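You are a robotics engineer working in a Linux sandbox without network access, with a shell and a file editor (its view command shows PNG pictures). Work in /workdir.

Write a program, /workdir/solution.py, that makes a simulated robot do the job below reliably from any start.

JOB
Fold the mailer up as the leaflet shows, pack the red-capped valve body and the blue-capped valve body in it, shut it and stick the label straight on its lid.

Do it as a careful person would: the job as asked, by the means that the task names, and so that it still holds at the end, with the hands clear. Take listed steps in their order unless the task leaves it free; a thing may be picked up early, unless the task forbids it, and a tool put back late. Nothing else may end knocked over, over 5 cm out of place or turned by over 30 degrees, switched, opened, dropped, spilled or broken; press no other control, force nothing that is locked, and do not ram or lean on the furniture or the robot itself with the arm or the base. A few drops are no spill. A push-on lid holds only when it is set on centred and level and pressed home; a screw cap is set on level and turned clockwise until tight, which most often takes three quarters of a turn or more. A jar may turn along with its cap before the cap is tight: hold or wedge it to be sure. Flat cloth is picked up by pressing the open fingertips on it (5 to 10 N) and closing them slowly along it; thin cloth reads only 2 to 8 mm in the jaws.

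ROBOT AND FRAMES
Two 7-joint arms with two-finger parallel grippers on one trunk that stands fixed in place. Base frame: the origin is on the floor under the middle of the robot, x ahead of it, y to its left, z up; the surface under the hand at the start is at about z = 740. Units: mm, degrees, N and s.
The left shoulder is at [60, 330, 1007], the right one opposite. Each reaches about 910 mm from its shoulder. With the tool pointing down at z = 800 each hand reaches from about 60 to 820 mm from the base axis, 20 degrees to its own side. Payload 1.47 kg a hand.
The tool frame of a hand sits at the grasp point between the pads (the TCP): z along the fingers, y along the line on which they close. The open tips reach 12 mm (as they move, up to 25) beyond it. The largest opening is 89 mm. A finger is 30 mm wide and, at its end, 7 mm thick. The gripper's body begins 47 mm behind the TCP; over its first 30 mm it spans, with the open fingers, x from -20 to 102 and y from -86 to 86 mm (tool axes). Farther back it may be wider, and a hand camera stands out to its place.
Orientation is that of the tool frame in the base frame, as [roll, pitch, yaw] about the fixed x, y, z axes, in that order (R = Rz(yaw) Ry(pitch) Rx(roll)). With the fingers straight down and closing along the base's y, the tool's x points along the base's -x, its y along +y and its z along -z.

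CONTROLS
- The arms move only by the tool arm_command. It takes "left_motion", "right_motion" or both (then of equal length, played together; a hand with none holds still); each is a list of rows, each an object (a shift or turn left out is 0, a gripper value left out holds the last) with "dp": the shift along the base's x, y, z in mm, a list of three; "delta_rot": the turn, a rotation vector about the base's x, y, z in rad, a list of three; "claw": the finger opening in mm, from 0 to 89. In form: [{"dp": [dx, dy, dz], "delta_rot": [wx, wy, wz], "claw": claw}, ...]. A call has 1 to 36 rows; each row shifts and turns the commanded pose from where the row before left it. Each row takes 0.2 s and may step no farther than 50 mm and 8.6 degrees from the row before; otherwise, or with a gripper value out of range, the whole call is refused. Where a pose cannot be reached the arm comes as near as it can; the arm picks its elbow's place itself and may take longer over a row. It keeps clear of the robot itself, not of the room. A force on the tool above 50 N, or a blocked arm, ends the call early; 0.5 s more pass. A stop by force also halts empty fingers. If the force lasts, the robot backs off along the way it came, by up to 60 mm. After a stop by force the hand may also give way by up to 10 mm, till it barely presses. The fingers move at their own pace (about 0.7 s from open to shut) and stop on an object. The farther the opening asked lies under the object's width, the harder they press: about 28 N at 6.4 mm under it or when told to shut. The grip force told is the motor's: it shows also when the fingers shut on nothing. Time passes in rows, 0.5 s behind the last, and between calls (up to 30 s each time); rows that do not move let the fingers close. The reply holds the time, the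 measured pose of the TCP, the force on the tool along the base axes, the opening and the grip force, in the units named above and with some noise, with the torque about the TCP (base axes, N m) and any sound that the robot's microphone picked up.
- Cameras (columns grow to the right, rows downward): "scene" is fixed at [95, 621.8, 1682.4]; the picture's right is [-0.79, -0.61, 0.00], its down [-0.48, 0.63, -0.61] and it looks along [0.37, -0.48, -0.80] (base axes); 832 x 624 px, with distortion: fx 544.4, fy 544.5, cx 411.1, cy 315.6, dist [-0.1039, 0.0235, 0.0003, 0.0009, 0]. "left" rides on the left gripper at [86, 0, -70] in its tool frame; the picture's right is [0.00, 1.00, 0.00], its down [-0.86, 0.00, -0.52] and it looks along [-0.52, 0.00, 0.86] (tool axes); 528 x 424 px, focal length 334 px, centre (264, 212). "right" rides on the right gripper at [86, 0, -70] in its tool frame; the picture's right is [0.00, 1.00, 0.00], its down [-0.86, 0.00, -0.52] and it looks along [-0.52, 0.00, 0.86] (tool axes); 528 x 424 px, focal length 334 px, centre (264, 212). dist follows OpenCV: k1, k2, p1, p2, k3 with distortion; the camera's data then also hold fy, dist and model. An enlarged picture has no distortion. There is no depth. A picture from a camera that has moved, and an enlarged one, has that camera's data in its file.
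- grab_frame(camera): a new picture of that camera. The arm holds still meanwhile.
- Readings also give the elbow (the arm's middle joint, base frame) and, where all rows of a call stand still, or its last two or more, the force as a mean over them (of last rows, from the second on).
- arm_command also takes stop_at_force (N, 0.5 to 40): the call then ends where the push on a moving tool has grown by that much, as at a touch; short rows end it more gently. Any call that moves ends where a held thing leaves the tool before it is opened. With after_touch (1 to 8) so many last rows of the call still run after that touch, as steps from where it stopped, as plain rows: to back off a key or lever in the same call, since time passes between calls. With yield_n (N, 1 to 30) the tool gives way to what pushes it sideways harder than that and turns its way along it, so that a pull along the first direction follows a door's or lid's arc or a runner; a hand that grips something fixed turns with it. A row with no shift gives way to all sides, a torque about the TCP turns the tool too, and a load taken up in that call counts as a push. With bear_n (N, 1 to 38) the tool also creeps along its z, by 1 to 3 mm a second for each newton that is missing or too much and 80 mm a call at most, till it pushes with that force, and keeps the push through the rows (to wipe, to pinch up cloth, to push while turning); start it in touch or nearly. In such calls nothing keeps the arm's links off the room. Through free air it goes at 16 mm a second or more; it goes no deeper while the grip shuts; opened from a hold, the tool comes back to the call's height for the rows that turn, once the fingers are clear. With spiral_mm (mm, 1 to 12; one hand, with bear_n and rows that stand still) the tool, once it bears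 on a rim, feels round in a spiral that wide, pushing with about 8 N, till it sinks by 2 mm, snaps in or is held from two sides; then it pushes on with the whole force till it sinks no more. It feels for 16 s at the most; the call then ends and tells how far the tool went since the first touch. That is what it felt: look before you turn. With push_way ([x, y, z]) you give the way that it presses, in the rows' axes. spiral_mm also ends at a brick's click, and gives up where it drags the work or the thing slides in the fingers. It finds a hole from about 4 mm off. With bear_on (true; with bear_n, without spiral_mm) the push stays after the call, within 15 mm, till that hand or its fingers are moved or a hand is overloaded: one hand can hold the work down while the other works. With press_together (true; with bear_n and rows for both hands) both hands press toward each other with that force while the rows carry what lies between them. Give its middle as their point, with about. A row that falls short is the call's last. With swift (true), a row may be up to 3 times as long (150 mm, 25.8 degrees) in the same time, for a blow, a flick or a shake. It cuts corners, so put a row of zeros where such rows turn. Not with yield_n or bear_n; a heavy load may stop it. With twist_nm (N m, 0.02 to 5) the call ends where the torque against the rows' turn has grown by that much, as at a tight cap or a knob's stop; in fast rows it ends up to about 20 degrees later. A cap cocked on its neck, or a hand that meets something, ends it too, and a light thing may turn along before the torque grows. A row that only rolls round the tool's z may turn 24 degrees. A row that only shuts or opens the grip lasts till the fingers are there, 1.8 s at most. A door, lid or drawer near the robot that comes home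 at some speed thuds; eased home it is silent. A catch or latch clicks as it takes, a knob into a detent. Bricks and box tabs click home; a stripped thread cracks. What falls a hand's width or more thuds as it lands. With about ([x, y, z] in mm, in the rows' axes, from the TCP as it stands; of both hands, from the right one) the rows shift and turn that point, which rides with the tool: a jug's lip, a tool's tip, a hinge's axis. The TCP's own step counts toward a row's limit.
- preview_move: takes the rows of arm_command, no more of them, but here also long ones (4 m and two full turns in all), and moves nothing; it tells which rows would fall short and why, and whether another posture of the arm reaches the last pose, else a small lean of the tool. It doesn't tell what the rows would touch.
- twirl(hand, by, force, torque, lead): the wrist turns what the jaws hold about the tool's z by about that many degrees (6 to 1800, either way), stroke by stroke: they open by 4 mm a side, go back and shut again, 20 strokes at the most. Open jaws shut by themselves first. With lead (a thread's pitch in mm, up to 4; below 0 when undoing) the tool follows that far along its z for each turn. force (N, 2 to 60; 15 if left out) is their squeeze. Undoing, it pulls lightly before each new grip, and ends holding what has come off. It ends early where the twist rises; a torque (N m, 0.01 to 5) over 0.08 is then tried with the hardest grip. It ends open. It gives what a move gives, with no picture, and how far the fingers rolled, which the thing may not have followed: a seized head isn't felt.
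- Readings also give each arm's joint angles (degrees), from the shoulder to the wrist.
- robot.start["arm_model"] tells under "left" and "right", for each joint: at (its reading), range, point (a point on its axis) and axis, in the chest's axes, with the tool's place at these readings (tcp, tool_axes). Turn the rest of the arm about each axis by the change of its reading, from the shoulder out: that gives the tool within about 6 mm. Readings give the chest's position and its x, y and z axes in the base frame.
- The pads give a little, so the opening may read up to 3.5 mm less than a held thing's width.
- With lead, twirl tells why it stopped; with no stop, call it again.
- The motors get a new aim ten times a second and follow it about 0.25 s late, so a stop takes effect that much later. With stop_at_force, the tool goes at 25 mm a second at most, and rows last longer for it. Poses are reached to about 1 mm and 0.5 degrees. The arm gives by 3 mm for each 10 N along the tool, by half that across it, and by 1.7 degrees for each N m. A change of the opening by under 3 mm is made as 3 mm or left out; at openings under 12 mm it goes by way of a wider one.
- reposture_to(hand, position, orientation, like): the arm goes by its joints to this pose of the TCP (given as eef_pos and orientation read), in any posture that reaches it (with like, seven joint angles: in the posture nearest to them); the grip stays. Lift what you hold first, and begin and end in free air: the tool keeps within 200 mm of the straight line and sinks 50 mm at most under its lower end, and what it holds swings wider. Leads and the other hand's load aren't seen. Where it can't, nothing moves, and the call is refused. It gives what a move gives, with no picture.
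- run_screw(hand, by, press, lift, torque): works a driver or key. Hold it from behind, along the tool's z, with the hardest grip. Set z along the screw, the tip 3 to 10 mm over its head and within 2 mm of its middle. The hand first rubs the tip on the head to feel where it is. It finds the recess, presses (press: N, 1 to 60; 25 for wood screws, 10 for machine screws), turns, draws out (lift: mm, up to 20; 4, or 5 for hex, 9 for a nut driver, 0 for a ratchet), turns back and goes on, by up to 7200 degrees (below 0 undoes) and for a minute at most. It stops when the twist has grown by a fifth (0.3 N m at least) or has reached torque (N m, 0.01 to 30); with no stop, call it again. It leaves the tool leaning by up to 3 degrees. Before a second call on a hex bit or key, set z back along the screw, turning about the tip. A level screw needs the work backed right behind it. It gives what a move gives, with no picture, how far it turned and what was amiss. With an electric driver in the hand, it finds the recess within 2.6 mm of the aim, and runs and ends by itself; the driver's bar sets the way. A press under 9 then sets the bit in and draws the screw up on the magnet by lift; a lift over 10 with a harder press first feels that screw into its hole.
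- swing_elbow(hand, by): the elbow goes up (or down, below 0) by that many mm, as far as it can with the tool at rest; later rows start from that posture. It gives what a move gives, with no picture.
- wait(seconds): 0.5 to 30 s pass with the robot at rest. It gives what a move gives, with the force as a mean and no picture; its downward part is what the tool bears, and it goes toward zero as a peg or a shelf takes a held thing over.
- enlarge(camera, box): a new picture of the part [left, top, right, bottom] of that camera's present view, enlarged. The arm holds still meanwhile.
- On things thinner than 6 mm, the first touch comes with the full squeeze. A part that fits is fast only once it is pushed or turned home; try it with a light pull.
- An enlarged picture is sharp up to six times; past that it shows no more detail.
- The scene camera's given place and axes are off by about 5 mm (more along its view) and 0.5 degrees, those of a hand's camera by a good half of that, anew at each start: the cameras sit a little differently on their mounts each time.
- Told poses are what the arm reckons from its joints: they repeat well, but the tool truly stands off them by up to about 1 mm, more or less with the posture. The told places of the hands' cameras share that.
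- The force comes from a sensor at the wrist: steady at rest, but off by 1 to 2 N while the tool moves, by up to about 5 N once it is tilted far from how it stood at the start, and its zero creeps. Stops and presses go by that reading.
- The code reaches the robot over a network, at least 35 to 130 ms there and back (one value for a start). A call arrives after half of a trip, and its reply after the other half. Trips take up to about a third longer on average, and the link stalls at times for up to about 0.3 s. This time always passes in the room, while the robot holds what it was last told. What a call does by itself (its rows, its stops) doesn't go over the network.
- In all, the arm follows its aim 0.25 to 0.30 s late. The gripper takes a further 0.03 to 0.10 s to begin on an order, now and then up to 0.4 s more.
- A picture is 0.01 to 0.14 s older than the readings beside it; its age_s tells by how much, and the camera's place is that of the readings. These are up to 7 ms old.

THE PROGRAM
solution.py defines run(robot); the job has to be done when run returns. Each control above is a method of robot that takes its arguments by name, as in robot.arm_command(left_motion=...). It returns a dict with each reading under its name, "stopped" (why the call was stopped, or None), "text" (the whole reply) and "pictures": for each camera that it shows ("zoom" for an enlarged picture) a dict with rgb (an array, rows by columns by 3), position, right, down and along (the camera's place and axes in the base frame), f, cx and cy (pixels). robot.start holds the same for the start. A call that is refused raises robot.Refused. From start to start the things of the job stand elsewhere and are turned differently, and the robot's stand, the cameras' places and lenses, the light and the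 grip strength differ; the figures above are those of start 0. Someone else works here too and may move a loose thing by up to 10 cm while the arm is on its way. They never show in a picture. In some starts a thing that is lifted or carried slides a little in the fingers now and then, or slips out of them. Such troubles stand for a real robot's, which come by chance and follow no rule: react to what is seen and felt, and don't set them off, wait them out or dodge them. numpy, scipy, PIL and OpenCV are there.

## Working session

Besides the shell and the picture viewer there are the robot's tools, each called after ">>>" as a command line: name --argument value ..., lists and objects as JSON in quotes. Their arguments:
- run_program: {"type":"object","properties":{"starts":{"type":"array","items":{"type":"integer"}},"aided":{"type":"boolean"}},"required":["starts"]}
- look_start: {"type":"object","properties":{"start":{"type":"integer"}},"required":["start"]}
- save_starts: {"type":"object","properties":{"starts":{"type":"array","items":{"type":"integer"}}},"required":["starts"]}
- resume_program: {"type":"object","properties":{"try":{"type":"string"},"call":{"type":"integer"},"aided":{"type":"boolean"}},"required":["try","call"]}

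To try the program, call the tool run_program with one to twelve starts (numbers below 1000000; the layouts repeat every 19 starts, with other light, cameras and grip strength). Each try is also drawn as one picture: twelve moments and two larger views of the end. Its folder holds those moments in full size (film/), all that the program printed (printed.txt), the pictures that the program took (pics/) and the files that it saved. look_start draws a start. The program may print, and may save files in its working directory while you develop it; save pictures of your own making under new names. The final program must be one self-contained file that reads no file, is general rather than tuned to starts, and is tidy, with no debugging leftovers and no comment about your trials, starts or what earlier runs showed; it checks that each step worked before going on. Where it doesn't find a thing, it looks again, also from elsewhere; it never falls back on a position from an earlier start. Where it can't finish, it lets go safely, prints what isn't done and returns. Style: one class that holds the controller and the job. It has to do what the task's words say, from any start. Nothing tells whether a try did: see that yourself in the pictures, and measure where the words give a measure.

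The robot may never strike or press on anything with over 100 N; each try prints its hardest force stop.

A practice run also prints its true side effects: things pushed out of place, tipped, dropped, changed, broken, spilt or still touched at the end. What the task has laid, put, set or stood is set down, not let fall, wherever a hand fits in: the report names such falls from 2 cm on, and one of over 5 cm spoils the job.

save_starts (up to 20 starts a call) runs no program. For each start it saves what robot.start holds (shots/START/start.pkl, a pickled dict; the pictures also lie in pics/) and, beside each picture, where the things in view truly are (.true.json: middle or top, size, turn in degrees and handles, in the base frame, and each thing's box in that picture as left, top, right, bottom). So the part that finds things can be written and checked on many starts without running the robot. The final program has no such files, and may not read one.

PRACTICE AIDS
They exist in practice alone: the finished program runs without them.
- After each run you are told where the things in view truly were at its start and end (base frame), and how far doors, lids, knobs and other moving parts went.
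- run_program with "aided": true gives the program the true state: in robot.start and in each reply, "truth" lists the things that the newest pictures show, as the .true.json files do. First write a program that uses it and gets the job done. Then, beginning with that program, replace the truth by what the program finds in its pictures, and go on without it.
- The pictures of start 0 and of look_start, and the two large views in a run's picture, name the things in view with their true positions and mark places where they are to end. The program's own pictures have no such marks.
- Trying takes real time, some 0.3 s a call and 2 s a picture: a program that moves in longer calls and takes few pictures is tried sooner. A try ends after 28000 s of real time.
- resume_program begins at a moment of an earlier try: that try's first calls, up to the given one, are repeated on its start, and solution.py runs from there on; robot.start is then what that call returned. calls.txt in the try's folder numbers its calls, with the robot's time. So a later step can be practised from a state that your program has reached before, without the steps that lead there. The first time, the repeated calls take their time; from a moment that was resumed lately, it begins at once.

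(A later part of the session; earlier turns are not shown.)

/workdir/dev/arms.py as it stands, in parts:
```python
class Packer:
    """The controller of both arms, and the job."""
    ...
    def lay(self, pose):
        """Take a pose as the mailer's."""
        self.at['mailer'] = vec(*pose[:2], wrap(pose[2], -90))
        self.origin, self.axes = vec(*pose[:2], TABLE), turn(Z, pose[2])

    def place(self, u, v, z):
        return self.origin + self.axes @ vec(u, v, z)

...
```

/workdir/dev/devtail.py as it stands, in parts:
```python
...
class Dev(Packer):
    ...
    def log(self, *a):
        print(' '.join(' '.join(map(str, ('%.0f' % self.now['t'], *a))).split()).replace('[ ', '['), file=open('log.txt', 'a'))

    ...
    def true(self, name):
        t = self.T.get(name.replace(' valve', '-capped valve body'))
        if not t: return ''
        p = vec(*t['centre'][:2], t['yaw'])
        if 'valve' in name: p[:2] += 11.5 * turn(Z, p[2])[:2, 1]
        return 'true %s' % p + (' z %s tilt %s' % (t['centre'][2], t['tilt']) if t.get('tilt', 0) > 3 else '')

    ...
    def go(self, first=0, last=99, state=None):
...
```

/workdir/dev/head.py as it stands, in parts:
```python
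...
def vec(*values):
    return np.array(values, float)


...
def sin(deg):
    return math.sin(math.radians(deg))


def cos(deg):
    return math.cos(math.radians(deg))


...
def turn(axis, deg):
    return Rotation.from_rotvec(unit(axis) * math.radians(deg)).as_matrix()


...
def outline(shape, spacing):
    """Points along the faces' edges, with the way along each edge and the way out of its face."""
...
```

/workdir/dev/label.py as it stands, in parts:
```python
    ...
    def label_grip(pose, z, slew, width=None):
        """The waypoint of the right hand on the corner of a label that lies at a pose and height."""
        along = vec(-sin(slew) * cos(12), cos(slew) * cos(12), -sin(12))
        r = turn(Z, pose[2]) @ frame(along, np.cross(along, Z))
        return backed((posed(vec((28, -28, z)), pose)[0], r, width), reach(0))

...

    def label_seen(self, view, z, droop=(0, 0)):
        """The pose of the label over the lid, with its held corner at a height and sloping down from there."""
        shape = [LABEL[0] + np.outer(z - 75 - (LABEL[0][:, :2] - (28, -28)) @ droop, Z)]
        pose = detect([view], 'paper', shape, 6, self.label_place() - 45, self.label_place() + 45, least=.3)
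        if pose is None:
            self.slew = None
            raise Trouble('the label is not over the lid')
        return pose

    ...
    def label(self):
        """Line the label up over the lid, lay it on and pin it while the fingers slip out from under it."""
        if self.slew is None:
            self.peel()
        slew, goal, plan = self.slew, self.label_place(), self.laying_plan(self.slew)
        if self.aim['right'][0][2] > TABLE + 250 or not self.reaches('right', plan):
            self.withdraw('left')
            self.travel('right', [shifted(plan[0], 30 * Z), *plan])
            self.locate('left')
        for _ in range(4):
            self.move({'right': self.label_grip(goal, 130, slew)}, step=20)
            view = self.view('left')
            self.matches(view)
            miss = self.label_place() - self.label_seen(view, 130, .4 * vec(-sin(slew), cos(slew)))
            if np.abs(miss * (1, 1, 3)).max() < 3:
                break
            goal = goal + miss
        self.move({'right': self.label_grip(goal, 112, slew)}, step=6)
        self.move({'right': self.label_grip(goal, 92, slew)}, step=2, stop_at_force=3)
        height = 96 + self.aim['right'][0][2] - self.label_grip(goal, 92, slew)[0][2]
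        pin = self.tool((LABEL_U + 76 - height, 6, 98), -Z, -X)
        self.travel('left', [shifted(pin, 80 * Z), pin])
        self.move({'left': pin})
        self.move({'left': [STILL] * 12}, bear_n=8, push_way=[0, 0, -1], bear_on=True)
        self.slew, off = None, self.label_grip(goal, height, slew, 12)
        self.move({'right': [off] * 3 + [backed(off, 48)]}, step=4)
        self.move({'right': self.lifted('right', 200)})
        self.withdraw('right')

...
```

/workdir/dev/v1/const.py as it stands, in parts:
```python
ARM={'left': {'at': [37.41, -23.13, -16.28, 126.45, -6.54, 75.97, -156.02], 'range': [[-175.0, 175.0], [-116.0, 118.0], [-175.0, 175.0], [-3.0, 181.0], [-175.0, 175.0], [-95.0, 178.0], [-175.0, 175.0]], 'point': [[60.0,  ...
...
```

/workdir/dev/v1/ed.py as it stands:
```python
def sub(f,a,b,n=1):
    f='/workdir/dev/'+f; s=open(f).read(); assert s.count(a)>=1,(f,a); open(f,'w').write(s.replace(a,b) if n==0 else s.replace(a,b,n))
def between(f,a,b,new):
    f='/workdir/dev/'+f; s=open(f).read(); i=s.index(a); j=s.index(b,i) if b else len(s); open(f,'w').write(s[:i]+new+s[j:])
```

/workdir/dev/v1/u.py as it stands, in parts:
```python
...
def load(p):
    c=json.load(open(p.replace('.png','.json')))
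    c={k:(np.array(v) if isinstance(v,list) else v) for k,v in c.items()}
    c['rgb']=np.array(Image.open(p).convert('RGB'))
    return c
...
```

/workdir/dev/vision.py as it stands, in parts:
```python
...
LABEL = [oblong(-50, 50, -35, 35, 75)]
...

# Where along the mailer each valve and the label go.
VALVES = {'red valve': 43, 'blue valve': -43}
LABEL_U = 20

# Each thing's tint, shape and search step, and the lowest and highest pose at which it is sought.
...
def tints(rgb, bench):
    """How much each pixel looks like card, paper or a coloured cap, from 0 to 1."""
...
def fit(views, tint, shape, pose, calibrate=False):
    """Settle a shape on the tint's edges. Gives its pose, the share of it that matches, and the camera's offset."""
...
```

```bash
cd /workdir; cat > dev/off.py <<'P'
"""offline stand-in: the class without a robot"""
import pickle,sys,json,glob
exec(''.join(open('/workdir/dev/'+f).read() for f in('head.py','vision.py','arms.py','see.py','fold.py','lid.py','label.py','const.py')))
np.set_printoptions(precision=1,suppress=True,linewidth=190)
S=pickle.load(open('/workdir/shots/0/start.pkl','rb'))
class Rb: start=dict(S,arm_model=ARM)
b=Packer(Rb)
def layout(n):
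    T={}
    for f in glob.glob(f'/workdir/shots/{n}/pics/*.true.json'):
        for t in json.load(open(f))['things']: T[t['name']]=t
    return T
def P(t): return vec(*t['centre'][:2],t['yaw'])
def views(d):
    vs=pickle.load(open('/workdir/runs/'+d+'/views.pkl','rb'))
    return [dict(v,**tints(v['rgb'],v['bench'])) for v in vs]
P
cat > /tmp/t.py <<'P'
from off import *
import os
res={}
for d in sorted(glob.glob('/workdir/runs/07[12]_start*'))+['/workdir/runs/067_start2']:
    L=open(d+'/log.txt').read().split('\n')
    if not any('label off' in l for l in L): continue
    slew=int([l.split()[-1] for l in L if ' slew ' in l][0])
    lab=[l for l in L if re.match(r'\d+ label \[',l)]
    poses=[np.array(re.findall(r'label \[(.*?)\]',l)[0].split(),float) for l in lab]
    ts=[int(l.split()[0]) for l in lab]
    ms=[[np.array(re.findall(r'match \[(.*?)\]',m)[0].split(),float) for m in L if re.match(r'\d+ match',m) and int(m.split()[0])<=t][-1] for t in ts]
    corr=np.zeros(3)
    for p,m in list(zip(poses,ms))[:-2]:
        b.lay(m); corr+=vec(*b.place(16,1,0)[:2],m[2])-p
    flat_pose=poses[-1]-corr     # where the label would have lain with no correction
    vs=pickle.load(open(d+'/views.pkl','rb')); v=[v for v in vs if v['hand']=='left' and abs(v['t']-ts[0])<.7][0]; v=dict(v,**tints(v['rgb'],v['bench']))
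    out=[]
    way=vec(-sin(slew),cos(slew),0)
    def model(kind,a):
        c=LABEL[0]-vec(28,-28,75)
        if kind=='rot': return [c@turn(np.cross(Z,way),a).T+vec(28,-28,130)]
        pts=outline(LABEL,25)[0]; pts=np.vstack([np.linspace(p,q,5)[:-1] for p,q in zip(c,np.roll(c,-1,0))])
        s=pts@way; ss=np.linspace(-40,120,161); ang=np.radians(12+(a-12)*np.clip(ss/60,0,1)*(2-np.clip(ss/60,0,1)))
        X_=np.cumsum(np.cos(ang)); X_-=X_[40]; Z_=np.cumsum(np.sin(ang)); Z_-=Z_[40]
        return [pts+np.outer(np.interp(s,ss,X_)-s,way)-np.outer(np.interp(s,ss,Z_),Z)+vec(28,-28,130)]
    for k in ('rot',20),('rot',24),('rot',28),('bend',28),('bend',34):
        p,sh,_=fit([v],'paper',model(*k),poses[0]); out.append('%s %.2f'%(p-flat_pose,sh)); res.setdefault(k,[]).append(p-flat_pose)
    res.setdefault('old',[]).append(poses[0]-flat_pose)
    b.lay(ms[0]); res.setdefault('none',[]).append(vec(*b.place(16,1,0)[:2],ms[0][2])-flat_pose)
    print(os.path.basename(d),slew,res['none'][-1],poses[0]-flat_pose,'|',' '.join(out[1::2]))
for k,r in res.items(): print(k,np.mean(r,0),np.std(r,0))
P
dev/g /tmp/t.py
```

```text
071_start11 54 [2.1 1.8 0. ] [-2.8 -1.8  1.3] | [-0.7  2.9  0.3] 0.87 [-0.8  2.9 -0.1] 0.86
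071_start6 48 [-0.2  1.2 -1.2] [-2.8  0.7  0.9] | [-0.3  3.1 -0.6] 0.87 [-0.4  3.1 -0.9] 0.86
071_start7 54 [ 1.7  3.8 -0.8] [-1.7 -1.9  0. ] | [ 0.4  3.1 -1.1] 0.88 [ 0.3  3.  -1.4] 0.86
071_start8 54 [-1.4  2.5 -0.7] [-2.8  0.7  1.7] | [-0.7  3.5 -0.5] 0.87 [-0.9  3.6 -0.9] 0.86
071_start9 54 [ 0.7  3.  -1.7] [-2.  -1.3 -0.1] | [ 0.1  3.8 -1.1] 0.88 [-0.1  3.7 -1.5] 0.86
072_start10 54 [ 0.9 -0.1 -1.7] [-1.4 -4.2 -1.4] | [ 0.8  1.7 -1.6] 0.87 [ 0.7  1.6 -2.1] 0.82
072_start12 54 [-0.5  0.7 -0.7] [-2.  -0.6  1.9] | [-0.   2.5  0. ] 0.88 [-0.1  2.3 -0.4] 0.86
072_start13 54 [-4.   1.4 -0.3] [-3.5  0.1  2.8] | [-1.5  3.3  0.9] 0.87 [-1.6  3.3  0.5] 0.85
072_start14 54 [-2.8  1.9  0. ] [-3.4 -2.8  1.3] | [-1.3  2.9  0.8] 0.88 [-1.4  2.7  0.4] 0.83
072_start15 44 [-2.   2.6 -0.4] [-2.1 -0.7  0.9] | [0.5 1.6 0.4] 0.87 [ 0.4  1.6 -0.1] 0.87
072_start17 54 [-1.5  4.1 -0.1] [-3.3 -1.4  1.6] | [-1.2  2.7  0. ] 0.88 [-1.4  2.6 -0.5] 0.86
072_start18 54 [-1.7  4.1 -0.8] [-1.9 -1.8 -0.1] | [ 0.4  3.5 -0.5] 0.88 [ 0.2  3.3 -0.9] 0.82
067_start2 60 [ 1.2  2.5 -1.5] [ 0.1 -2.2 -0.7] | [  3.8 -32.7  -3.4] 0.27 [  3.4 -30.   -4.3] 0.28
('rot', 20) [-0.8  2.9 -0.2] [0.8 1.2 1. ]
('rot', 24) [ 0.   0.1 -0.5] [1.3 9.5 1.1]
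('rot', 28) [ 0.7  1.8 -0.9] [1.2 5.3 1.1]
('bend', 28) [-0.1  0.3 -0.9] [1.2 8.8 1.2]
('bend', 34) [ 0.5  2.6 -0.9] [1.1 3.5 1.5]
old [-2.3 -1.3  0.8] [0.9 1.3 1.1]
none [-0.6  2.3 -0.8] [1.8 1.2 0.6]
```

```bash
cd /workdir/dev; python3 - <<'P'
from ed import *
between('label.py','    def label_seen','        pose = detect','''    def label_seen(self, view, z, droop=np.eye(3)):
        """The pose of the label over the lid, with its corner at a height and the rest turned down about that."""
        shape = [(LABEL[0] - (*CORNER, 75)) @ droop.T + (*CORNER, z)]
''')
sub('label.py',"vec((28, -28, z))","vec((*CORNER, z))")
sub('label.py','''self.label_seen(view, 130, .4 * vec(-sin(slew), cos(slew)))
            if np.abs(miss * (1, 1, 3)).max() < 3:''','''self.label_seen(view, 130, turn((cos(slew), sin(slew), 0), -22))
            miss[2] *= abs(miss[2]) > 3  # A drooping label's yaw is seen less well than the grip keeps it.
            if np.abs(miss).max() < 3:''')
sub('vision.py','''# Where along the mailer each valve and the label go.
VALVES = {'red valve': 43, 'blue valve': -43}
LABEL_U = 20
''','''# Where along the mailer each valve and the label go, and where the label is held.
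VALVES = {'red valve': 43, 'blue valve': -43}
LABEL_U = 20
CORNER = (28, -28)
''')
P
python3 - <<'P'
import numpy as np
s=np.radians(54); way=np.array([-np.sin(s),np.cos(s),0]); print(np.cross([0,0,1],way), np.cos(s),np.sin(s))
P
./fin; cd ..; dev/b e7.py; cat dev/e7.py
```

```text
[-0.58778525 -0.80901699  0.        ] 0.5877852522924731 0.8090169943749475
attrs set()
1274 solution.py


def run(robot):
    b = Dev(robot); b.go(0, 99)
```

>>> run_program --starts '[16,29,34,37,22,23,24,21]' --aided true

```text
start 16: the program ran to its end; ended at 722 s after 423 calls; force stops 0; side effects: none; picture: runs/076_start16/film.png
truly, at the start (base frame, mm): mailer middle [519.0, 94.0, 741.0], turned 173.0 degrees; red-capped valve body middle [316.0, 402.0, 767.0], turned -33.0 degrees; mailer inside top [519.0, 91.0, 743.0], turned 173.0 degrees; blue-capped valve body middle [519.0, 336.0, 767.0], turned -143.0 degrees; label middle [340.0, -405.0, 815.0], turned -113.0 degrees; mailer lid middle [500.0, -71.0, 741.0], turned to -0.0 degrees (shut 90.0, open 0.0); mailer tuck flap middle [490.0, -149.0, 741.0], turned to -0.0 degrees (shut 90.0, open 0.0); mailer right lid wing middle [377.0, -54.0, 741.0], turned to 0.0 degrees (shut 90.0, open 0.0); mailer back wall middle [509.0, 11.0, 741.0], turned to -0.0 degrees (shut 90.0, open 0.0); mailer right back ear middle [385.0, 28.0, 741.0], turned to 0.0 degrees (shut 90.0, open 0.0); mailer left lid wing middle [623.0, -84.0, 741.0], turned to 0.0 degrees (shut 90.0, open 0.0); leaflet middle [772.0, 394.0, 873.0], turned -88.0 degrees; mailer left back ear middle [634.0, -2.0, 741.0], turned to 0.0 degrees (shut 90.0, open 0.0); mailer right front ear middle [405.0, 191.0, 741.0], turned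 to -0.0 degrees (shut 90.0, open 0.0); mailer right outer wall middle [374.0, 112.0, 741.0], turned to -0.0 degrees (shut 90.0, open 0.0); mailer front wall middle [529.0, 178.0, 741.0], turned to -0.0 degrees (shut 90.0, open 0.0)
truly, at the end (base frame, mm): mailer middle [458.0, 105.0, 741.0], turned -89.0 degrees; label middle [457.0, 82.0, 817.0], turned -89.0 degrees; mailer left wall top middle [456.0, 210.0, 817.0], turned to 82.1 degrees (shut 90.0, open 0.0); mailer left lid wing middle [459.0, 202.0, 788.0], turned to 90.6 degrees (shut 90.0, open 0.0); mailer left outer wall middle [456.0, 214.0, 779.0], turned to 89.7 degrees (shut 90.0, open 0.0); mailer left inner wall middle [456.0, 207.0, 781.0], turned to 97.3 degrees (shut 90.0, open 0.0); label feeder middle [384.0, -423.0, 777.0], turned -113.0 degrees; mailer lid middle [458.0, 105.0, 815.0], turned to 91.5 degrees (shut 90.0, open 0.0); mailer tuck flap middle [414.0, 104.0, 778.0], turned to 88.2 degrees (shut 90.0, open 0.0); mailer front wall middle [411.0, 104.0, 779.0], turned to 89.3 degrees (shut 90.0, open 0.0); mailer back wall middle [504.0, 106.0, 779.0], turned to 91.0 degrees (shut 90.0, open 0.0); mailer right wall top middle [460.0, 0.0, 817.0], turned to 81.9 degrees (shut 90.0, open 0.0); leaflet middle [772.0, 394.0, 873.0], turned -88.0 degrees; mailer right inner wall middle [460.0, 4.0, 781.0], turned to 97.5 degrees (shut 90.0, open 0.0); mailer right outer wall middle [460.0, -3.0, 779.0], turned to 89.7 degrees (shut 90.0, open 0.0)
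truly, parts that move: mailer lid turns from 90 (shut) to 0 (open) degrees: -0 at the start, -1.8 to 91.5 on the way, 91.5 at the end; mailer tuck flap turns from 90 (shut) to 0 (open) degrees: -0 at the start, -0 to 117 on the way, 88.2 at the end; mailer right lid wing turns from 90 (shut) to 0 (open) degrees: 0 at the start, 0 to 158.3 on the way, 92.5 at the end; mailer back wall turns from 90 (shut) to 0 (open) degrees: -0 at the start, -0 to 127.4 on the way, 91 at the end; mailer right back ear turns from 90 (shut) to 0 (open) degrees: 0 at the start, 0 to 134.6 on the way, 89.4 at the end; mailer left lid wing turns from 90 (shut) to 0 (open) degrees: 0 at the start, 0 to 159.8 on the way, 90.6 at the end; mailer left back ear turns from 90 (shut) to 0 (open) degrees: 0 at the start, 0 to 134.8 on the way, 89.4 at the end; mailer right front ear turns from 90 (shut) to 0 (open) degrees: -0 at the start, -0 to 148.9 on the way, 89.4 at the end

start 29: the program ran to its end; ended at 723 s after 415 calls; force stops 0; side effects: none; picture: runs/076_start29/film.png
truly, at the start (base frame, mm): mailer middle [394.0, 180.0, 741.0], turned -95.0 degrees; red-capped valve body middle [640.0, 285.0, 767.0], turned -14.0 degrees; mailer inside top [398.0, 179.0, 743.0], turned -95.0 degrees; blue-capped valve body middle [579.0, 443.0, 767.0], turned -90.0 degrees; label middle [641.0, -265.0, 815.0], turned -73.0 degrees; mailer right back ear middle [464.0, 47.0, 741.0], turned to 0.0 degrees (shut 90.0, open 0.0); mailer right wall top middle [376.0, -6.0, 741.0], turned to 0.0 degrees (shut 90.0, open 0.0); mailer right inner wall middle [373.0, -46.0, 741.0], turned to 0.0 degrees (shut 90.0, open 0.0); mailer right outer wall middle [380.0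, 34.0, 741.0], turned to -0.0 degrees (shut 90.0, open 0.0); mailer right lid wing middle [546.0, 41.0, 741.0], turned to 0.0 degrees (shut 90.0, open 0.0); mailer left outer wall middle [408.0, 325.0, 741.0], turned to -0.0 degrees (shut 90.0, open 0.0); mailer right front ear middle [300.0, 63.0, 741.0], turned to -0.0 degrees (shut 90.0, open 0.0); mailer left wall top middle [412.0, 366.0, 741.0], turned to 0.0 degrees (shut 90.0, open 0.0); mailer left back ear middle [488.0, 297.0, 741.0], turned to 0.0 degrees (shut 90.0, open 0.0); mailer back wall middle [478.0, 172.0, 741.0], turned to -0.0 degrees (shut 90.0, open 0.0); mailer left inner wall middle [416.0, 405.0, 741.0], turned to 0.0 degrees (shut 90.0, open 0.0)
truly, at the end (base frame, mm): mailer middle [457.0, 118.0, 741.0], turned -88.0 degrees; label middle [455.0, 95.0, 816.0], turned -89.0 degrees; mailer left wall top middle [455.0, 223.0, 817.0], turned to 83.0 degrees (shut 90.0, open 0.0); mailer left lid wing middle [458.0, 214.0, 788.0], turned to 92.1 degrees (shut 90.0, open 0.0); mailer left outer wall middle [454.0, 227.0, 779.0], turned to 89.7 degrees (shut 90.0, open 0.0); mailer left inner wall middle [455.0, 220.0, 781.0], turned to 96.4 degrees (shut 90.0, open 0.0); mailer lid middle [458.0, 118.0, 815.0], turned to 91.5 degrees (shut 90.0, open 0.0); mailer tuck flap middle [413.0, 117.0, 778.0], turned to 88.2 degrees (shut 90.0, open 0.0); mailer back wall middle [503.0, 119.0, 779.0], turned to 91.0 degrees (shut 90.0, open 0.0); mailer front wall middle [410.0, 117.0, 779.0], turned to 89.3 degrees (shut 90.0, open 0.0); mailer right wall top middle [460.0, 13.0, 817.0], turned to 82.4 degrees (shut 90.0, open 0.0); mailer right lid wing middle [463.0, 22.0, 788.0], turned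 to 90.8 degrees (shut 90.0, open 0.0); mailer right inner wall middle [460.0, 17.0, 781.0], turned to 97.0 degrees (shut 90.0, open 0.0); mailer right outer wall middle [460.0, 10.0, 779.0], turned to 89.7 degrees (shut 90.0, open 0.0); label feeder middle [686.0, -251.0, 777.0], turned -73.0 degrees
truly, parts that move: mailer right back ear turns from 90 (shut) to 0 (open) degrees: 0 at the start, 0 to 129.7 on the way, 89.4 at the end; mailer right wall top turns from 90 (shut) to 0 (open) degrees: 0 at the start, 0 to 99.4 on the way, 82.4 at the end; mailer right inner wall turns from 90 (shut) to 0 (open) degrees: 0 at the start, -0.1 to 109.4 on the way, 97 at the end; mailer right outer wall turns from 90 (shut) to 0 (open) degrees: -0 at the start, -0.2 to 90.3 on the way, 89.7 at the end; mailer right lid wing turns from 90 (shut) to 0 (open) degrees: 0 at the start, 0 to 159.6 on the way, 90.8 at the end; mailer left outer wall turns from 90 (shut) to 0 (open) degrees: -0 at the start, -0.2 to 90.3 on the way, 89.7 at the end; mailer right front ear turns from 90 (shut) to 0 (open) degrees: -0 at the start, -0 to 153.9 on the way, 89.4 at the end; mailer left wall top turns from 90 (shut) to 0 (open) degrees: 0 at the start, 0 to 99.7 on the way, 83 at the end

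start 34: the program ran to its end; ended at 769 s after 432 calls; force stops 1, the hardest at 50 N; side effects: none; picture: runs/076_start34/film.png
truly, at the start (base frame, mm): mailer middle [418.0, -15.0, 741.0], turned -107.0 degrees; red-capped valve body middle [353.0, 327.0, 767.0], turned -128.0 degrees; mailer inside top [422.0, -16.0, 743.0], turned -107.0 degrees; blue-capped valve body middle [555.0, 299.0, 767.0], turned 30.0 degrees; label middle [525.0, -447.0, 815.0], turned -53.0 degrees; mailer right back ear middle [460.0, -159.0, 741.0], turned to 0.0 degrees (shut 90.0, open 0.0); mailer right outer wall middle [375.0, -154.0, 741.0], turned to -0.0 degrees (shut 90.0, open 0.0); mailer right wall top middle [363.0, -193.0, 741.0], turned to 0.0 degrees (shut 90.0, open 0.0); mailer right inner wall middle [351.0, -231.0, 741.0], turned to 0.0 degrees (shut 90.0, open 0.0); mailer right lid wing middle [539.0, -183.0, 741.0], turned to 0.0 degrees (shut 90.0, open 0.0); mailer left inner wall middle [486.0, 201.0, 741.0], turned to 0.0 degrees (shut 90.0, open 0.0); mailer left wall top middle [474.0, 163.0, 741.0], turned to 0.0 degrees (shut 90.0, open 0.0); mailer right front ear middle [302.0, -110.0, 741.0], turned to -0.0 degrees (shut 90.0, open 0.0); mailer back wall middle [499.0, -40.0, 741.0], turned to -0.0 degrees (shut 90.0, open 0.0); mailer left front ear middle [377.0, 129.0, 741.0], turned to -0.0 degrees (shut 90.0, open 0.0); mailer left outer wall middle [462.0, 124.0, 741.0], turned to -0.0 degrees (shut 90.0, open 0.0)
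truly, at the end (base frame, mm): mailer middle [460.0, 23.0, 741.0], turned -89.0 degrees; label middle [458.0, 2.0, 817.0], turned -89.0 degrees; mailer left wall top middle [458.0, 128.0, 817.0], turned to 82.7 degrees (shut 90.0, open 0.0); mailer left lid wing middle [461.0, 119.0, 788.0], turned to 91.7 degrees (shut 90.0, open 0.0); mailer left outer wall middle [458.0, 131.0, 779.0], turned to 89.7 degrees (shut 90.0, open 0.0); mailer left inner wall middle [458.0, 124.0, 781.0], turned to 96.7 degrees (shut 90.0, open 0.0); mailer left front ear middle [432.0, 127.0, 778.0], turned to 89.4 degrees (shut 90.0, open 0.0); mailer right wall top middle [462.0, -83.0, 817.0], turned to 82.7 degrees (shut 90.0, open 0.0); mailer left back ear middle [483.0, 128.0, 777.0], turned to 89.4 degrees (shut 90.0, open 0.0); label feeder middle [564.0, -418.0, 777.0], turned -53.0 degrees; mailer right front ear middle [436.0, -83.0, 778.0], turned to 89.4 degrees (shut 90.0, open 0.0); mailer right outer wall middle [462.0, -86.0, 779.0], turned to 89.7 degrees (shut 90.0, open 0.0); mailer right lid wing middle [465.0, -73.0, 788.0], turned to 92.1 degrees (shut 90.0, open 0.0); mailer right inner wall middle [462.0, -79.0, 781.0], turned to 96.7 degrees (shut 90.0, open 0.0); mailer lid middle [460.0, 23.0, 815.0], turned to 91.5 degrees (shut 90.0, open 0.0); mailer tuck flap middle [416.0, 22.0, 778.0], turned to 88.2 degrees (shut 90.0, open 0.0)
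truly, parts that move: mailer right back ear turns from 90 (shut) to 0 (open) degrees: 0 at the start, 0 to 133.9 on the way, 89.4 at the end; mailer right outer wall turns from 90 (shut) to 0 (open) degrees: -0 at the start, -0 to 90.3 on the way, 89.7 at the end; mailer right wall top turns from 90 (shut) to 0 (open) degrees: 0 at the start, -0.2 to 99.5 on the way, 82.7 at the end; mailer right inner wall turns from 90 (shut) to 0 (open) degrees: 0 at the start, -0.2 to 106.4 on the way, 96.7 at the end; mailer right lid wing turns from 90 (shut) to 0 (open) degrees: 0 at the start, 0 to 158.6 on the way, 92.1 at the end; mailer left inner wall turns from 90 (shut) to 0 (open) degrees: 0 at the start, -0.1 to 109.5 on the way, 96.7 at the end; mailer left wall top turns from 90 (shut) to 0 (open) degrees: 0 at the start, -0.1 to 99.6 on the way, 82.7 at the end; mailer right front ear turns from 90 (shut) to 0 (open) degrees: -0 at the start, -0 to 150.5 on the way, 89.4 at the end
Trouble in raising the front wall: a hand meets something.

start 37: the program ran to its end; ended at 715 s after 390 calls; force stops 0; side effects: none; picture: runs/076_start37/film.png
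truly, at the start (base frame, mm): mailer middle [368.0, -30.0, 741.0], turned -88.0 degrees; red-capped valve body middle [390.0, 453.0, 767.0], turned -5.0 degrees; mailer inside top [372.0, -30.0, 743.0], turned -88.0 degrees; blue-capped valve body middle [645.0, 329.0, 767.0], turned -21.0 degrees; label middle [651.0, -379.0, 815.0], turned -72.0 degrees; mailer right back ear middle [453.0, -154.0, 741.0], turned to 0.0 degrees (shut 90.0, open 0.0); mailer back wall middle [452.0, -28.0, 741.0], turned to -0.0 degrees (shut 90.0, open 0.0); mailer right lid wing middle [536.0, -150.0, 741.0], turned to 0.0 degrees (shut 90.0, open 0.0); mailer lid middle [534.0, -26.0, 741.0], turned to -0.0 degrees (shut 90.0, open 0.0); mailer right outer wall middle [372.0, -176.0, 741.0], turned to -0.0 degrees (shut 90.0, open 0.0); mailer right wall top middle [373.0, -217.0, 741.0], turned to 0.0 degrees (shut 90.0, open 0.0); mailer left inner wall middle [362.0, 196.0, 741.0], turned to 0.0 degrees (shut 90.0, open 0.0); mailer left wall top middle [363.0, 156.0, 741.0], turned to 0.0 degrees (shut 90.0, open 0.0); mailer tuck flap middle [613.0, -24.0, 741.0], turned to -0.0 degrees (shut 90.0, open 0.0); mailer right front ear middle [289.0, -158.0, 741.0], turned to -0.0 degrees (shut 90.0, open 0.0); mailer front wall middle [284.0, -33.0, 741.0], turned to -0.0 degrees (shut 90.0, open 0.0)
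truly, at the end (base frame, mm): mailer middle [458.0, 58.0, 741.0], turned -89.0 degrees; label middle [456.0, 37.0, 817.0], turned -89.0 degrees; mailer left wall top middle [456.0, 163.0, 817.0], turned to 82.9 degrees (shut 90.0, open 0.0); mailer left lid wing middle [459.0, 155.0, 788.0], turned to 91.6 degrees (shut 90.0, open 0.0); mailer left outer wall middle [456.0, 167.0, 779.0], turned to 89.7 degrees (shut 90.0, open 0.0); mailer left inner wall middle [456.0, 160.0, 781.0], turned to 96.5 degrees (shut 90.0, open 0.0); mailer lid middle [459.0, 58.0, 815.0], turned to 91.5 degrees (shut 90.0, open 0.0); mailer right wall top middle [461.0, -47.0, 817.0], turned to 82.4 degrees (shut 90.0, open 0.0); mailer tuck flap middle [415.0, 57.0, 778.0], turned to 88.2 degrees (shut 90.0, open 0.0); mailer front wall middle [412.0, 57.0, 779.0], turned to 89.3 degrees (shut 90.0, open 0.0); mailer back wall middle [504.0, 59.0, 779.0], turned to 91.0 degrees (shut 90.0, open 0.0); mailer right outer wall middle [461.0, -50.0, 779.0], turned to 89.7 degrees (shut 90.0, open 0.0); mailer right lid wing middle [464.0, -38.0, 788.0], turned to 91.6 degrees (shut 90.0, open 0.0); mailer right inner wall middle [461.0, -43.0, 781.0], turned to 97.0 degrees (shut 90.0, open 0.0); label feeder middle [697.0, -364.0, 777.0], turned -72.0 degrees
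truly, parts that move: mailer right back ear turns from 90 (shut) to 0 (open) degrees: 0 at the start, 0 to 134.9 on the way, 89.4 at the end; mailer back wall turns from 90 (shut) to 0 (open) degrees: -0 at the start, -0 to 126.3 on the way, 91 at the end; mailer right lid wing turns from 90 (shut) to 0 (open) degrees: 0 at the start, 0 to 157.9 on the way, 91.6 at the end; mailer lid turns from 90 (shut) to 0 (open) degrees: -0 at the start, -1.4 to 91.5 on the way, 91.5 at the end; mailer right outer wall turns from 90 (shut) to 0 (open) degrees: -0 at the start, -0.1 to 90.3 on the way, 89.7 at the end; mailer right wall top turns from 90 (shut) to 0 (open) degrees: 0 at the start, 0 to 99.5 on the way, 82.4 at the end; mailer left inner wall turns from 90 (shut) to 0 (open) degrees: 0 at the start, 0 to 109.1 on the way, 96.5 at the end; mailer left wall top turns from 90 (shut) to 0 (open) degrees: 0 at the start, 0 to 100.6 on the way, 82.9 at the end

start 22: the program ran to its end; ended at 432 s after 254 calls; force stops 0; side effects: none; picture: runs/076_start22/film.png
truly, at the start (base frame, mm): mailer middle [357.0, 75.0, 741.0], turned -110.0 degrees; red-capped valve body middle [298.0, 304.0, 767.0], turned -41.0 degrees; mailer inside top [361.0, 73.0, 743.0], turned -110.0 degrees; blue-capped valve body middle [402.0, 527.0, 767.0], turned -66.0 degrees; label middle [441.0, -243.0, 815.0], turned -108.0 degrees; mailer back wall middle [437.0, 46.0, 741.0], turned to -0.0 degrees (shut 90.0, open 0.0); mailer lid middle [514.0, 18.0, 741.0], turned to -0.0 degrees (shut 90.0, open 0.0); mailer right lid wing middle [469.0, -98.0, 741.0], turned to 0.0 degrees (shut 90.0, open 0.0); mailer right back ear middle [392.0, -71.0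, 741.0], turned to 0.0 degrees (shut 90.0, open 0.0); mailer tuck flap middle [588.0, -10.0, 741.0], turned to -0.0 degrees (shut 90.0, open 0.0); mailer left lid wing middle [555.0, 135.0, 741.0], turned to 0.0 degrees (shut 90.0, open 0.0); mailer left back ear middle [478.0, 164.0, 741.0], turned to 0.0 degrees (shut 90.0, open 0.0); mailer right outer wall middle [307.0, -62.0, 741.0], turned to -0.0 degrees (shut 90.0, open 0.0); mailer left wall top middle [422.0, 250.0, 741.0], turned to 0.0 degrees (shut 90.0, open 0.0); mailer left inner wall middle [435.0, 288.0, 741.0], turned to 0.0 degrees (shut 90.0, open 0.0); mailer left front ear middle [323.0, 221.0, 741.0], turned to -0.0 degrees (shut 90.0, open 0.0)
truly, at the end (base frame, mm): mailer middle [454.0, 167.0, 754.0], turned -95.0 degrees; red-capped valve body middle [292.0, 533.0, 767.0], turned -41.0 degrees; mailer inside top [458.0, 167.0, 754.0], turned -95.0 degrees; blue-capped valve body middle [510.0, 537.0, 767.0], turned -66.0 degrees; label middle [441.0, -243.0, 815.0], turned -108.0 degrees; mailer left front ear middle [420.0, 277.0, 807.0], turned to 85.4 degrees (shut 90.0, open 0.0); mailer left inner wall middle [485.0, 345.0, 811.0], turned to 30.4 degrees (shut 90.0, open 0.0); mailer front wall middle [392.0, 173.0, 799.0], turned to 48.4 degrees (shut 90.0, open 0.0); mailer left wall top middle [475.0, 349.0, 773.0], turned to 54.0 degrees (shut 90.0, open 0.0); mailer left lid wing middle [596.0, 279.0, 822.0], turned to 0.1 degrees (shut 90.0, open 0.0); mailer left back ear middle [521.0, 271.0, 780.0], turned to 77.9 degrees (shut 90.0, open 0.0); mailer left outer wall middle [468.0, 312.0, 762.0], turned to 12.7 degrees (shut 90.0, open 0.0); mailer lid middle [586.0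, 156.0, 823.0], turned to -0.1 degrees (shut 90.0, open 0.0); mailer tuck flap middle [644.0, 151.0, 876.0], turned to 0.0 degrees (shut 90.0, open 0.0); mailer back wall middle [526.0, 161.0, 767.0], turned to 57.9 degrees (shut 90.0, open 0.0); mailer right front ear middle [402.0, 65.0, 807.0], turned to 86.7 degrees (shut 90.0, open 0.0)
truly, parts that move: mailer back wall turns from 90 (shut) to 0 (open) degrees: -0 at the start, -0 to 124.4 on the way, 57.9 at the end; mailer lid turns from 90 (shut) to 0 (open) degrees: -0 at the start, -0.1 to 0.2 on the way, -0.1 at the end; mailer right lid wing turns from 90 (shut) to 0 (open) degrees: 0 at the start, 0 to 0.2 on the way, 0.1 at the end; mailer right back ear turns from 90 (shut) to 0 (open) degrees: 0 at the start, 0 to 133.1 on the way, 76.3 at the end; mailer tuck flap turns from 90 (shut) to 0 (open) degrees: -0 at the start, -0 to 0.2 on the way, 0 at the end; mailer left lid wing turns from 90 (shut) to 0 (open) degrees: 0 at the start, 0 to 0.1 on the way, 0.1 at the end; mailer left back ear turns from 90 (shut) to 0 (open) degrees: 0 at the start, 0 to 134.3 on the way, 77.9 at the end; mailer right outer wall turns from 90 (shut) to 0 (open) degrees: -0 at the start, -1.9 to 41.8 on the way, 17.5 at the end
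Trouble in raising the back wall: the front wall is not in the fingers.
Trouble in rolling the left side over: the tab does not go into its slot.
Trouble in rolling the left side over: the mailer does not look as it should.
Trouble in rolling the left side over: the mailer does not look as it should.
NOT DONE rolling the left side over

start 23: the program ran to its end; ended at 194 s after 118 calls; force stops 3, the hardest at 50 N; side effects: none; picture: runs/076_start23/film.png
truly, at the start (base frame, mm): mailer middle [360.0, -17.0, 741.0], turned -103.0 degrees; red-capped valve body middle [320.0, 342.0, 767.0], turned 66.0 degrees; mailer inside top [364.0, -17.0, 743.0], turned -103.0 degrees; blue-capped valve body middle [525.0, 424.0, 767.0], turned 106.0 degrees; label middle [468.0, -426.0, 815.0], turned -55.0 degrees; mailer right back ear middle [413.0, -157.0, 741.0], turned to 0.0 degrees (shut 90.0, open 0.0); mailer right lid wing middle [494.0, -173.0, 741.0], turned to 0.0 degrees (shut 90.0, open 0.0); mailer back wall middle [442.0, -35.0, 741.0], turned to -0.0 degrees (shut 90.0, open 0.0); mailer lid middle [523.0, -53.0, 741.0], turned to -0.0 degrees (shut 90.0, open 0.0); mailer right outer wall middle [328.0, -159.0, 741.0], turned to -0.0 degrees (shut 90.0, open 0.0); mailer right wall top middle [319.0, -199.0, 741.0], turned to 0.0 degrees (shut 90.0, open 0.0); mailer tuck flap middle [600.0, -70.0, 741.0], turned to -0.0 degrees (shut 90.0, open 0.0); mailer right inner wall middle [311.0, -238.0, 741.0], turned to 0.0 degrees (shut 90.0, open 0.0); mailer right front ear middle [252.0, -121.0, 741.0], turned to -0.0 degrees (shut 90.0, open 0.0); mailer front wall middle [278.0, 2.0, 741.0], turned to -0.0 degrees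 (shut 90.0, open 0.0); mailer left back ear middle [468.0, 88.0, 741.0], turned to 0.0 degrees (shut 90.0, open 0.0)
truly, at the end (base frame, mm): mailer middle [372.0, -17.0, 741.0], turned -104.0 degrees; red-capped valve body middle [311.0, 375.0, 767.0], turned 66.0 degrees; mailer inside top [376.0, -18.0, 743.0], turned -104.0 degrees; blue-capped valve body middle [525.0, 424.0, 767.0], turned 106.0 degrees; label middle [468.0, -426.0, 815.0], turned -55.0 degrees; label feeder middle [507.0, -398.0, 777.0], turned -55.0 degrees; mailer left inner wall middle [426.0, 203.0, 742.0], turned to -0.1 degrees (shut 90.0, open 0.0); mailer right inner wall middle [319.0, -237.0, 742.0], turned to -0.1 degrees (shut 90.0, open 0.0); mailer right wall top middle [328.0, -199.0, 742.0], turned to -0.1 degrees (shut 90.0, open 0.0); mailer left wall top middle [416.0, 165.0, 742.0], turned to -0.1 degrees (shut 90.0, open 0.0); mailer right back ear middle [423.0, -158.0, 742.0], turned to 0.0 degrees (shut 90.0, open 0.0); mailer right outer wall middle [338.0, -159.0, 742.0], turned to 0.1 degrees (shut 90.0, open 0.0); mailer right lid wing middle [503.0, -176.0, 742.0], turned to 0.0 degrees (shut 90.0, open 0.0); mailer left outer wall middle [407.0, 125.0, 742.0], turned to 0.1 degrees (shut 90.0, open 0.0); mailer left front ear middle [322.0, 124.0, 745.0], turned to 0.2 degrees (shut 90.0, open 0.0); mailer right front ear middle [263.0, -119.0, 745.0], turned to 0.0 degrees (shut 90.0, open 0.0)
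truly, parts that move: mailer right back ear turns from 90 (shut) to 0 (open) degrees: 0 at the start, 0 to 0 on the way, 0 at the end; mailer right lid wing turns from 90 (shut) to 0 (open) degrees: 0 at the start, 0 to 0 on the way, 0 at the end; mailer back wall turns from 90 (shut) to 0 (open) degrees: -0 at the start, -0 to -0 on the way, 0 at the end; mailer lid turns from 90 (shut) to 0 (open) degrees: -0 at the start, -0 to -0 on the way, -0 at the end; mailer right outer wall turns from 90 (shut) to 0 (open) degrees: -0 at the start, -0 to 0.1 on the way, 0.1 at the end; mailer right wall top turns from 90 (shut) to 0 (open) degrees: 0 at the start, -0.1 to 0 on the way, -0.1 at the end; mailer tuck flap turns from 90 (shut) to 0 (open) degrees: -0 at the start, -0 to -0 on the way, -0 at the end; mailer right inner wall turns from 90 (shut) to 0 (open) degrees: 0 at the start, -0.1 to 0 on the way, -0.1 at the end
Trouble in raising the front wall: a hand meets something.
Trouble in raising the front wall: a hand meets something.
Trouble in raising the front wall: a hand meets something.
NOT DONE raising the front wall

start 24: the program ran to its end; ended at 761 s after 437 calls; force stops 1, the hardest at 50 N; side effects: none; picture: runs/076_start24/film.png
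truly, at the start (base frame, mm): mailer middle [356.0, 68.0, 741.0], turned -89.0 degrees; red-capped valve body middle [571.0, 237.0, 767.0], turned -21.0 degrees; mailer inside top [360.0, 68.0, 743.0], turned -89.0 degrees; blue-capped valve body middle [388.0, 412.0, 767.0], turned 19.0 degrees; label middle [602.0, -322.0, 815.0], turned -58.0 degrees; mailer right back ear middle [440.0, -56.0, 741.0], turned to 0.0 degrees (shut 90.0, open 0.0); mailer right wall top middle [359.0, -119.0, 741.0], turned to 0.0 degrees (shut 90.0, open 0.0); mailer right inner wall middle [360.0, -159.0, 741.0], turned to 0.0 degrees (shut 90.0, open 0.0); mailer right outer wall middle [358.0, -78.0, 741.0], turned to -0.0 degrees (shut 90.0, open 0.0); mailer right lid wing middle [523.0, -53.0, 741.0], turned to 0.0 degrees (shut 90.0, open 0.0); mailer right front ear middle [276.0, -59.0, 741.0], turned to -0.0 degrees (shut 90.0, open 0.0); mailer left wall top middle [353.0, 255.0, 741.0], turned to 0.0 degrees (shut 90.0, open 0.0); mailer left inner wall middle [352.0, 295.0, 741.0], turned to 0.0 degrees (shut 90.0, open 0.0); mailer back wall middle [440.0, 69.0, 741.0], turned to -0.0 degrees (shut 90.0, open 0.0); mailer left outer wall middle [353.0, 214.0, 741.0], turned to -0.0 degrees (shut 90.0, open 0.0); mailer lid middle [522.0, 71.0, 741.0], turned to -0.0 degrees (shut 90.0, open 0.0)
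truly, at the end (base frame, mm): mailer middle [459.0, 117.0, 741.0], turned -88.0 degrees; label middle [460.0, 94.0, 817.0], turned -88.0 degrees; mailer left wall top middle [456.0, 222.0, 817.0], turned to 82.3 degrees (shut 90.0, open 0.0); mailer left lid wing middle [460.0, 214.0, 788.0], turned to 91.5 degrees (shut 90.0, open 0.0); mailer left outer wall middle [456.0, 226.0, 779.0], turned to 89.7 degrees (shut 90.0, open 0.0); mailer left inner wall middle [456.0, 219.0, 781.0], turned to 97.1 degrees (shut 90.0, open 0.0); mailer left back ear middle [482.0, 223.0, 777.0], turned to 89.4 degrees (shut 90.0, open 0.0); mailer lid middle [460.0, 117.0, 815.0], turned to 91.5 degrees (shut 90.0, open 0.0); mailer tuck flap middle [416.0, 116.0, 778.0], turned to 88.2 degrees (shut 90.0, open 0.0); mailer front wall middle [413.0, 116.0, 779.0], turned to 89.3 degrees (shut 90.0, open 0.0); mailer back wall middle [505.0, 119.0, 779.0], turned to 91.0 degrees (shut 90.0, open 0.0); label feeder middle [643.0, -296.0, 777.0], turned -58.0 degrees; mailer right wall top middle [463.0, 12.0, 817.0], turned to 82.2 degrees (shut 90.0, open 0.0); mailer right inner wall middle [463.0, 16.0, 781.0], turned to 97.2 degrees (shut 90.0, open 0.0); leaflet middle [781.0, 311.0, 873.0], turned -96.0 degrees; mailer right front ear middle [436.0, 11.0, 778.0], turned to 89.4 degrees (shut 90.0, open 0.0)
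truly, parts that move: mailer right back ear turns from 90 (shut) to 0 (open) degrees: 0 at the start, 0 to 132.8 on the way, 89.4 at the end; mailer right wall top turns from 90 (shut) to 0 (open) degrees: 0 at the start, -0.2 to 99.5 on the way, 82.2 at the end; mailer right inner wall turns from 90 (shut) to 0 (open) degrees: 0 at the start, -0.2 to 109.6 on the way, 97.2 at the end; mailer right outer wall turns from 90 (shut) to 0 (open) degrees: -0 at the start, -0.3 to 90.3 on the way, 89.7 at the end; mailer right lid wing turns from 90 (shut) to 0 (open) degrees: 0 at the start, 0 to 158.4 on the way, 91.9 at the end; mailer right front ear turns from 90 (shut) to 0 (open) degrees: -0 at the start, -0 to 150.4 on the way, 89.4 at the end; mailer left wall top turns from 90 (shut) to 0 (open) degrees: 0 at the start, -0.1 to 99.4 on the way, 82.3 at the end; mailer left inner wall turns from 90 (shut) to 0 (open) degrees: 0 at the start, -0.1 to 110.3 on the way, 97.1 at the end
Trouble in raising the front wall: a hand meets something.

start 21: the program ran to its end; ended at 719 s after 419 calls; force stops 0; side effects: none; picture: runs/076_start21/film.png
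truly, at the start (base frame, mm): mailer middle [375.0, -112.0, 741.0], turned -126.0 degrees; red-capped valve body middle [325.0, 251.0, 767.0], turned -172.0 degrees; mailer inside top [379.0, -114.0, 743.0], turned -126.0 degrees; blue-capped valve body middle [426.0, 250.0, 767.0], turned -104.0 degrees; label middle [440.0, -473.0, 815.0], turned -66.0 degrees; mailer left inner wall middle [508.0, 72.0, 741.0], turned to 0.0 degrees (shut 90.0, open 0.0); mailer left wall top middle [485.0, 40.0, 741.0], turned to 0.0 degrees (shut 90.0, open 0.0); mailer left outer wall middle [461.0, 7.0, 741.0], turned to -0.0 degrees (shut 90.0, open 0.0); mailer left front ear middle [382.0, 38.0, 741.0], turned to -0.0 degrees (shut 90.0, open 0.0); mailer left back ear middle [516.0, -58.0, 741.0], turned to 0.0 degrees (shut 90.0, open 0.0); leaflet middle [689.0, 307.0, 873.0], turned -84.0 degrees; mailer left lid wing middle [582.0, -108.0, 741.0], turned to 0.0 degrees (shut 90.0, open 0.0); mailer back wall middle [444.0, -161.0, 741.0], turned to -0.0 degrees (shut 90.0, open 0.0); mailer right back ear middle [369.0, -261.0, 741.0], turned to 0.0 degrees (shut 90.0, open 0.0); mailer right lid wing middle [436.0, -309.0, 741.0], turned to 0.0 degrees (shut 90.0, open 0.0); mailer lid middle [510.0, -209.0, 741.0], turned to -0.0 degrees (shut 90.0, open 0.0)
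truly, at the end (base frame, mm): mailer middle [459.0, -14.0, 741.0], turned -88.0 degrees; label middle [456.0, -35.0, 816.0], turned -90.0 degrees; mailer right wall top middle [462.0, -119.0, 817.0], turned to 83.2 degrees (shut 90.0, open 0.0); mailer left wall top middle [456.0, 91.0, 817.0], turned to 87.0 degrees (shut 90.0, open 0.0); label feeder middle [484.0, -454.0, 777.0], turned -66.0 degrees; leaflet middle [689.0, 307.0, 873.0], turned -84.0 degrees; mailer right outer wall middle [462.0, -122.0, 779.0], turned to 89.7 degrees (shut 90.0, open 0.0); mailer right lid wing middle [465.0, -109.0, 788.0], turned to 94.2 degrees (shut 90.0, open 0.0); mailer right inner wall middle [462.0, -115.0, 781.0], turned to 96.2 degrees (shut 90.0, open 0.0); mailer left outer wall middle [456.0, 95.0, 779.0], turned to 89.6 degrees (shut 90.0, open 0.0); mailer left lid wing middle [459.0, 82.0, 788.0], turned to 93.2 degrees (shut 90.0, open 0.0); mailer left inner wall middle [456.0, 88.0, 780.0], turned to 92.5 degrees (shut 90.0, open 0.0); mailer lid middle [459.0, -14.0, 815.0], turned to 91.5 degrees (shut 90.0, open 0.0); mailer front wall middle [412.0, -15.0, 779.0], turned to 89.3 degrees (shut 90.0, open 0.0); mailer tuck flap middle [415.0, -15.0, 778.0], turned to 88.2 degrees (shut 90.0, open 0.0); mailer back wall middle [505.0, -12.0, 779.0], turned to 91.0 degrees (shut 90.0, open 0.0)
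truly, parts that move: mailer left inner wall turns from 90 (shut) to 0 (open) degrees: 0 at the start, -0.1 to 109.5 on the way, 92.5 at the end; mailer left wall top turns from 90 (shut) to 0 (open) degrees: 0 at the start, -0.1 to 99.4 on the way, 87 at the end; mailer left outer wall turns from 90 (shut) to 0 (open) degrees: -0 at the start, -0.1 to 90.3 on the way, 89.6 at the end; mailer left front ear turns from 90 (shut) to 0 (open) degrees: -0 at the start, -0 to 150.6 on the way, 89.4 at the end; mailer left back ear turns from 90 (shut) to 0 (open) degrees: 0 at the start, 0 to 133.4 on the way, 89.4 at the end; mailer left lid wing turns from 90 (shut) to 0 (open) degrees: 0 at the start, 0 to 161 on the way, 93.2 at the end; mailer back wall turns from 90 (shut) to 0 (open) degrees: -0 at the start, -0 to 126 on the way, 91 at the end; mailer right back ear turns from 90 (shut) to 0 (open) degrees: 0 at the start, 0 to 134.7 on the way, 89.4 at the end
```

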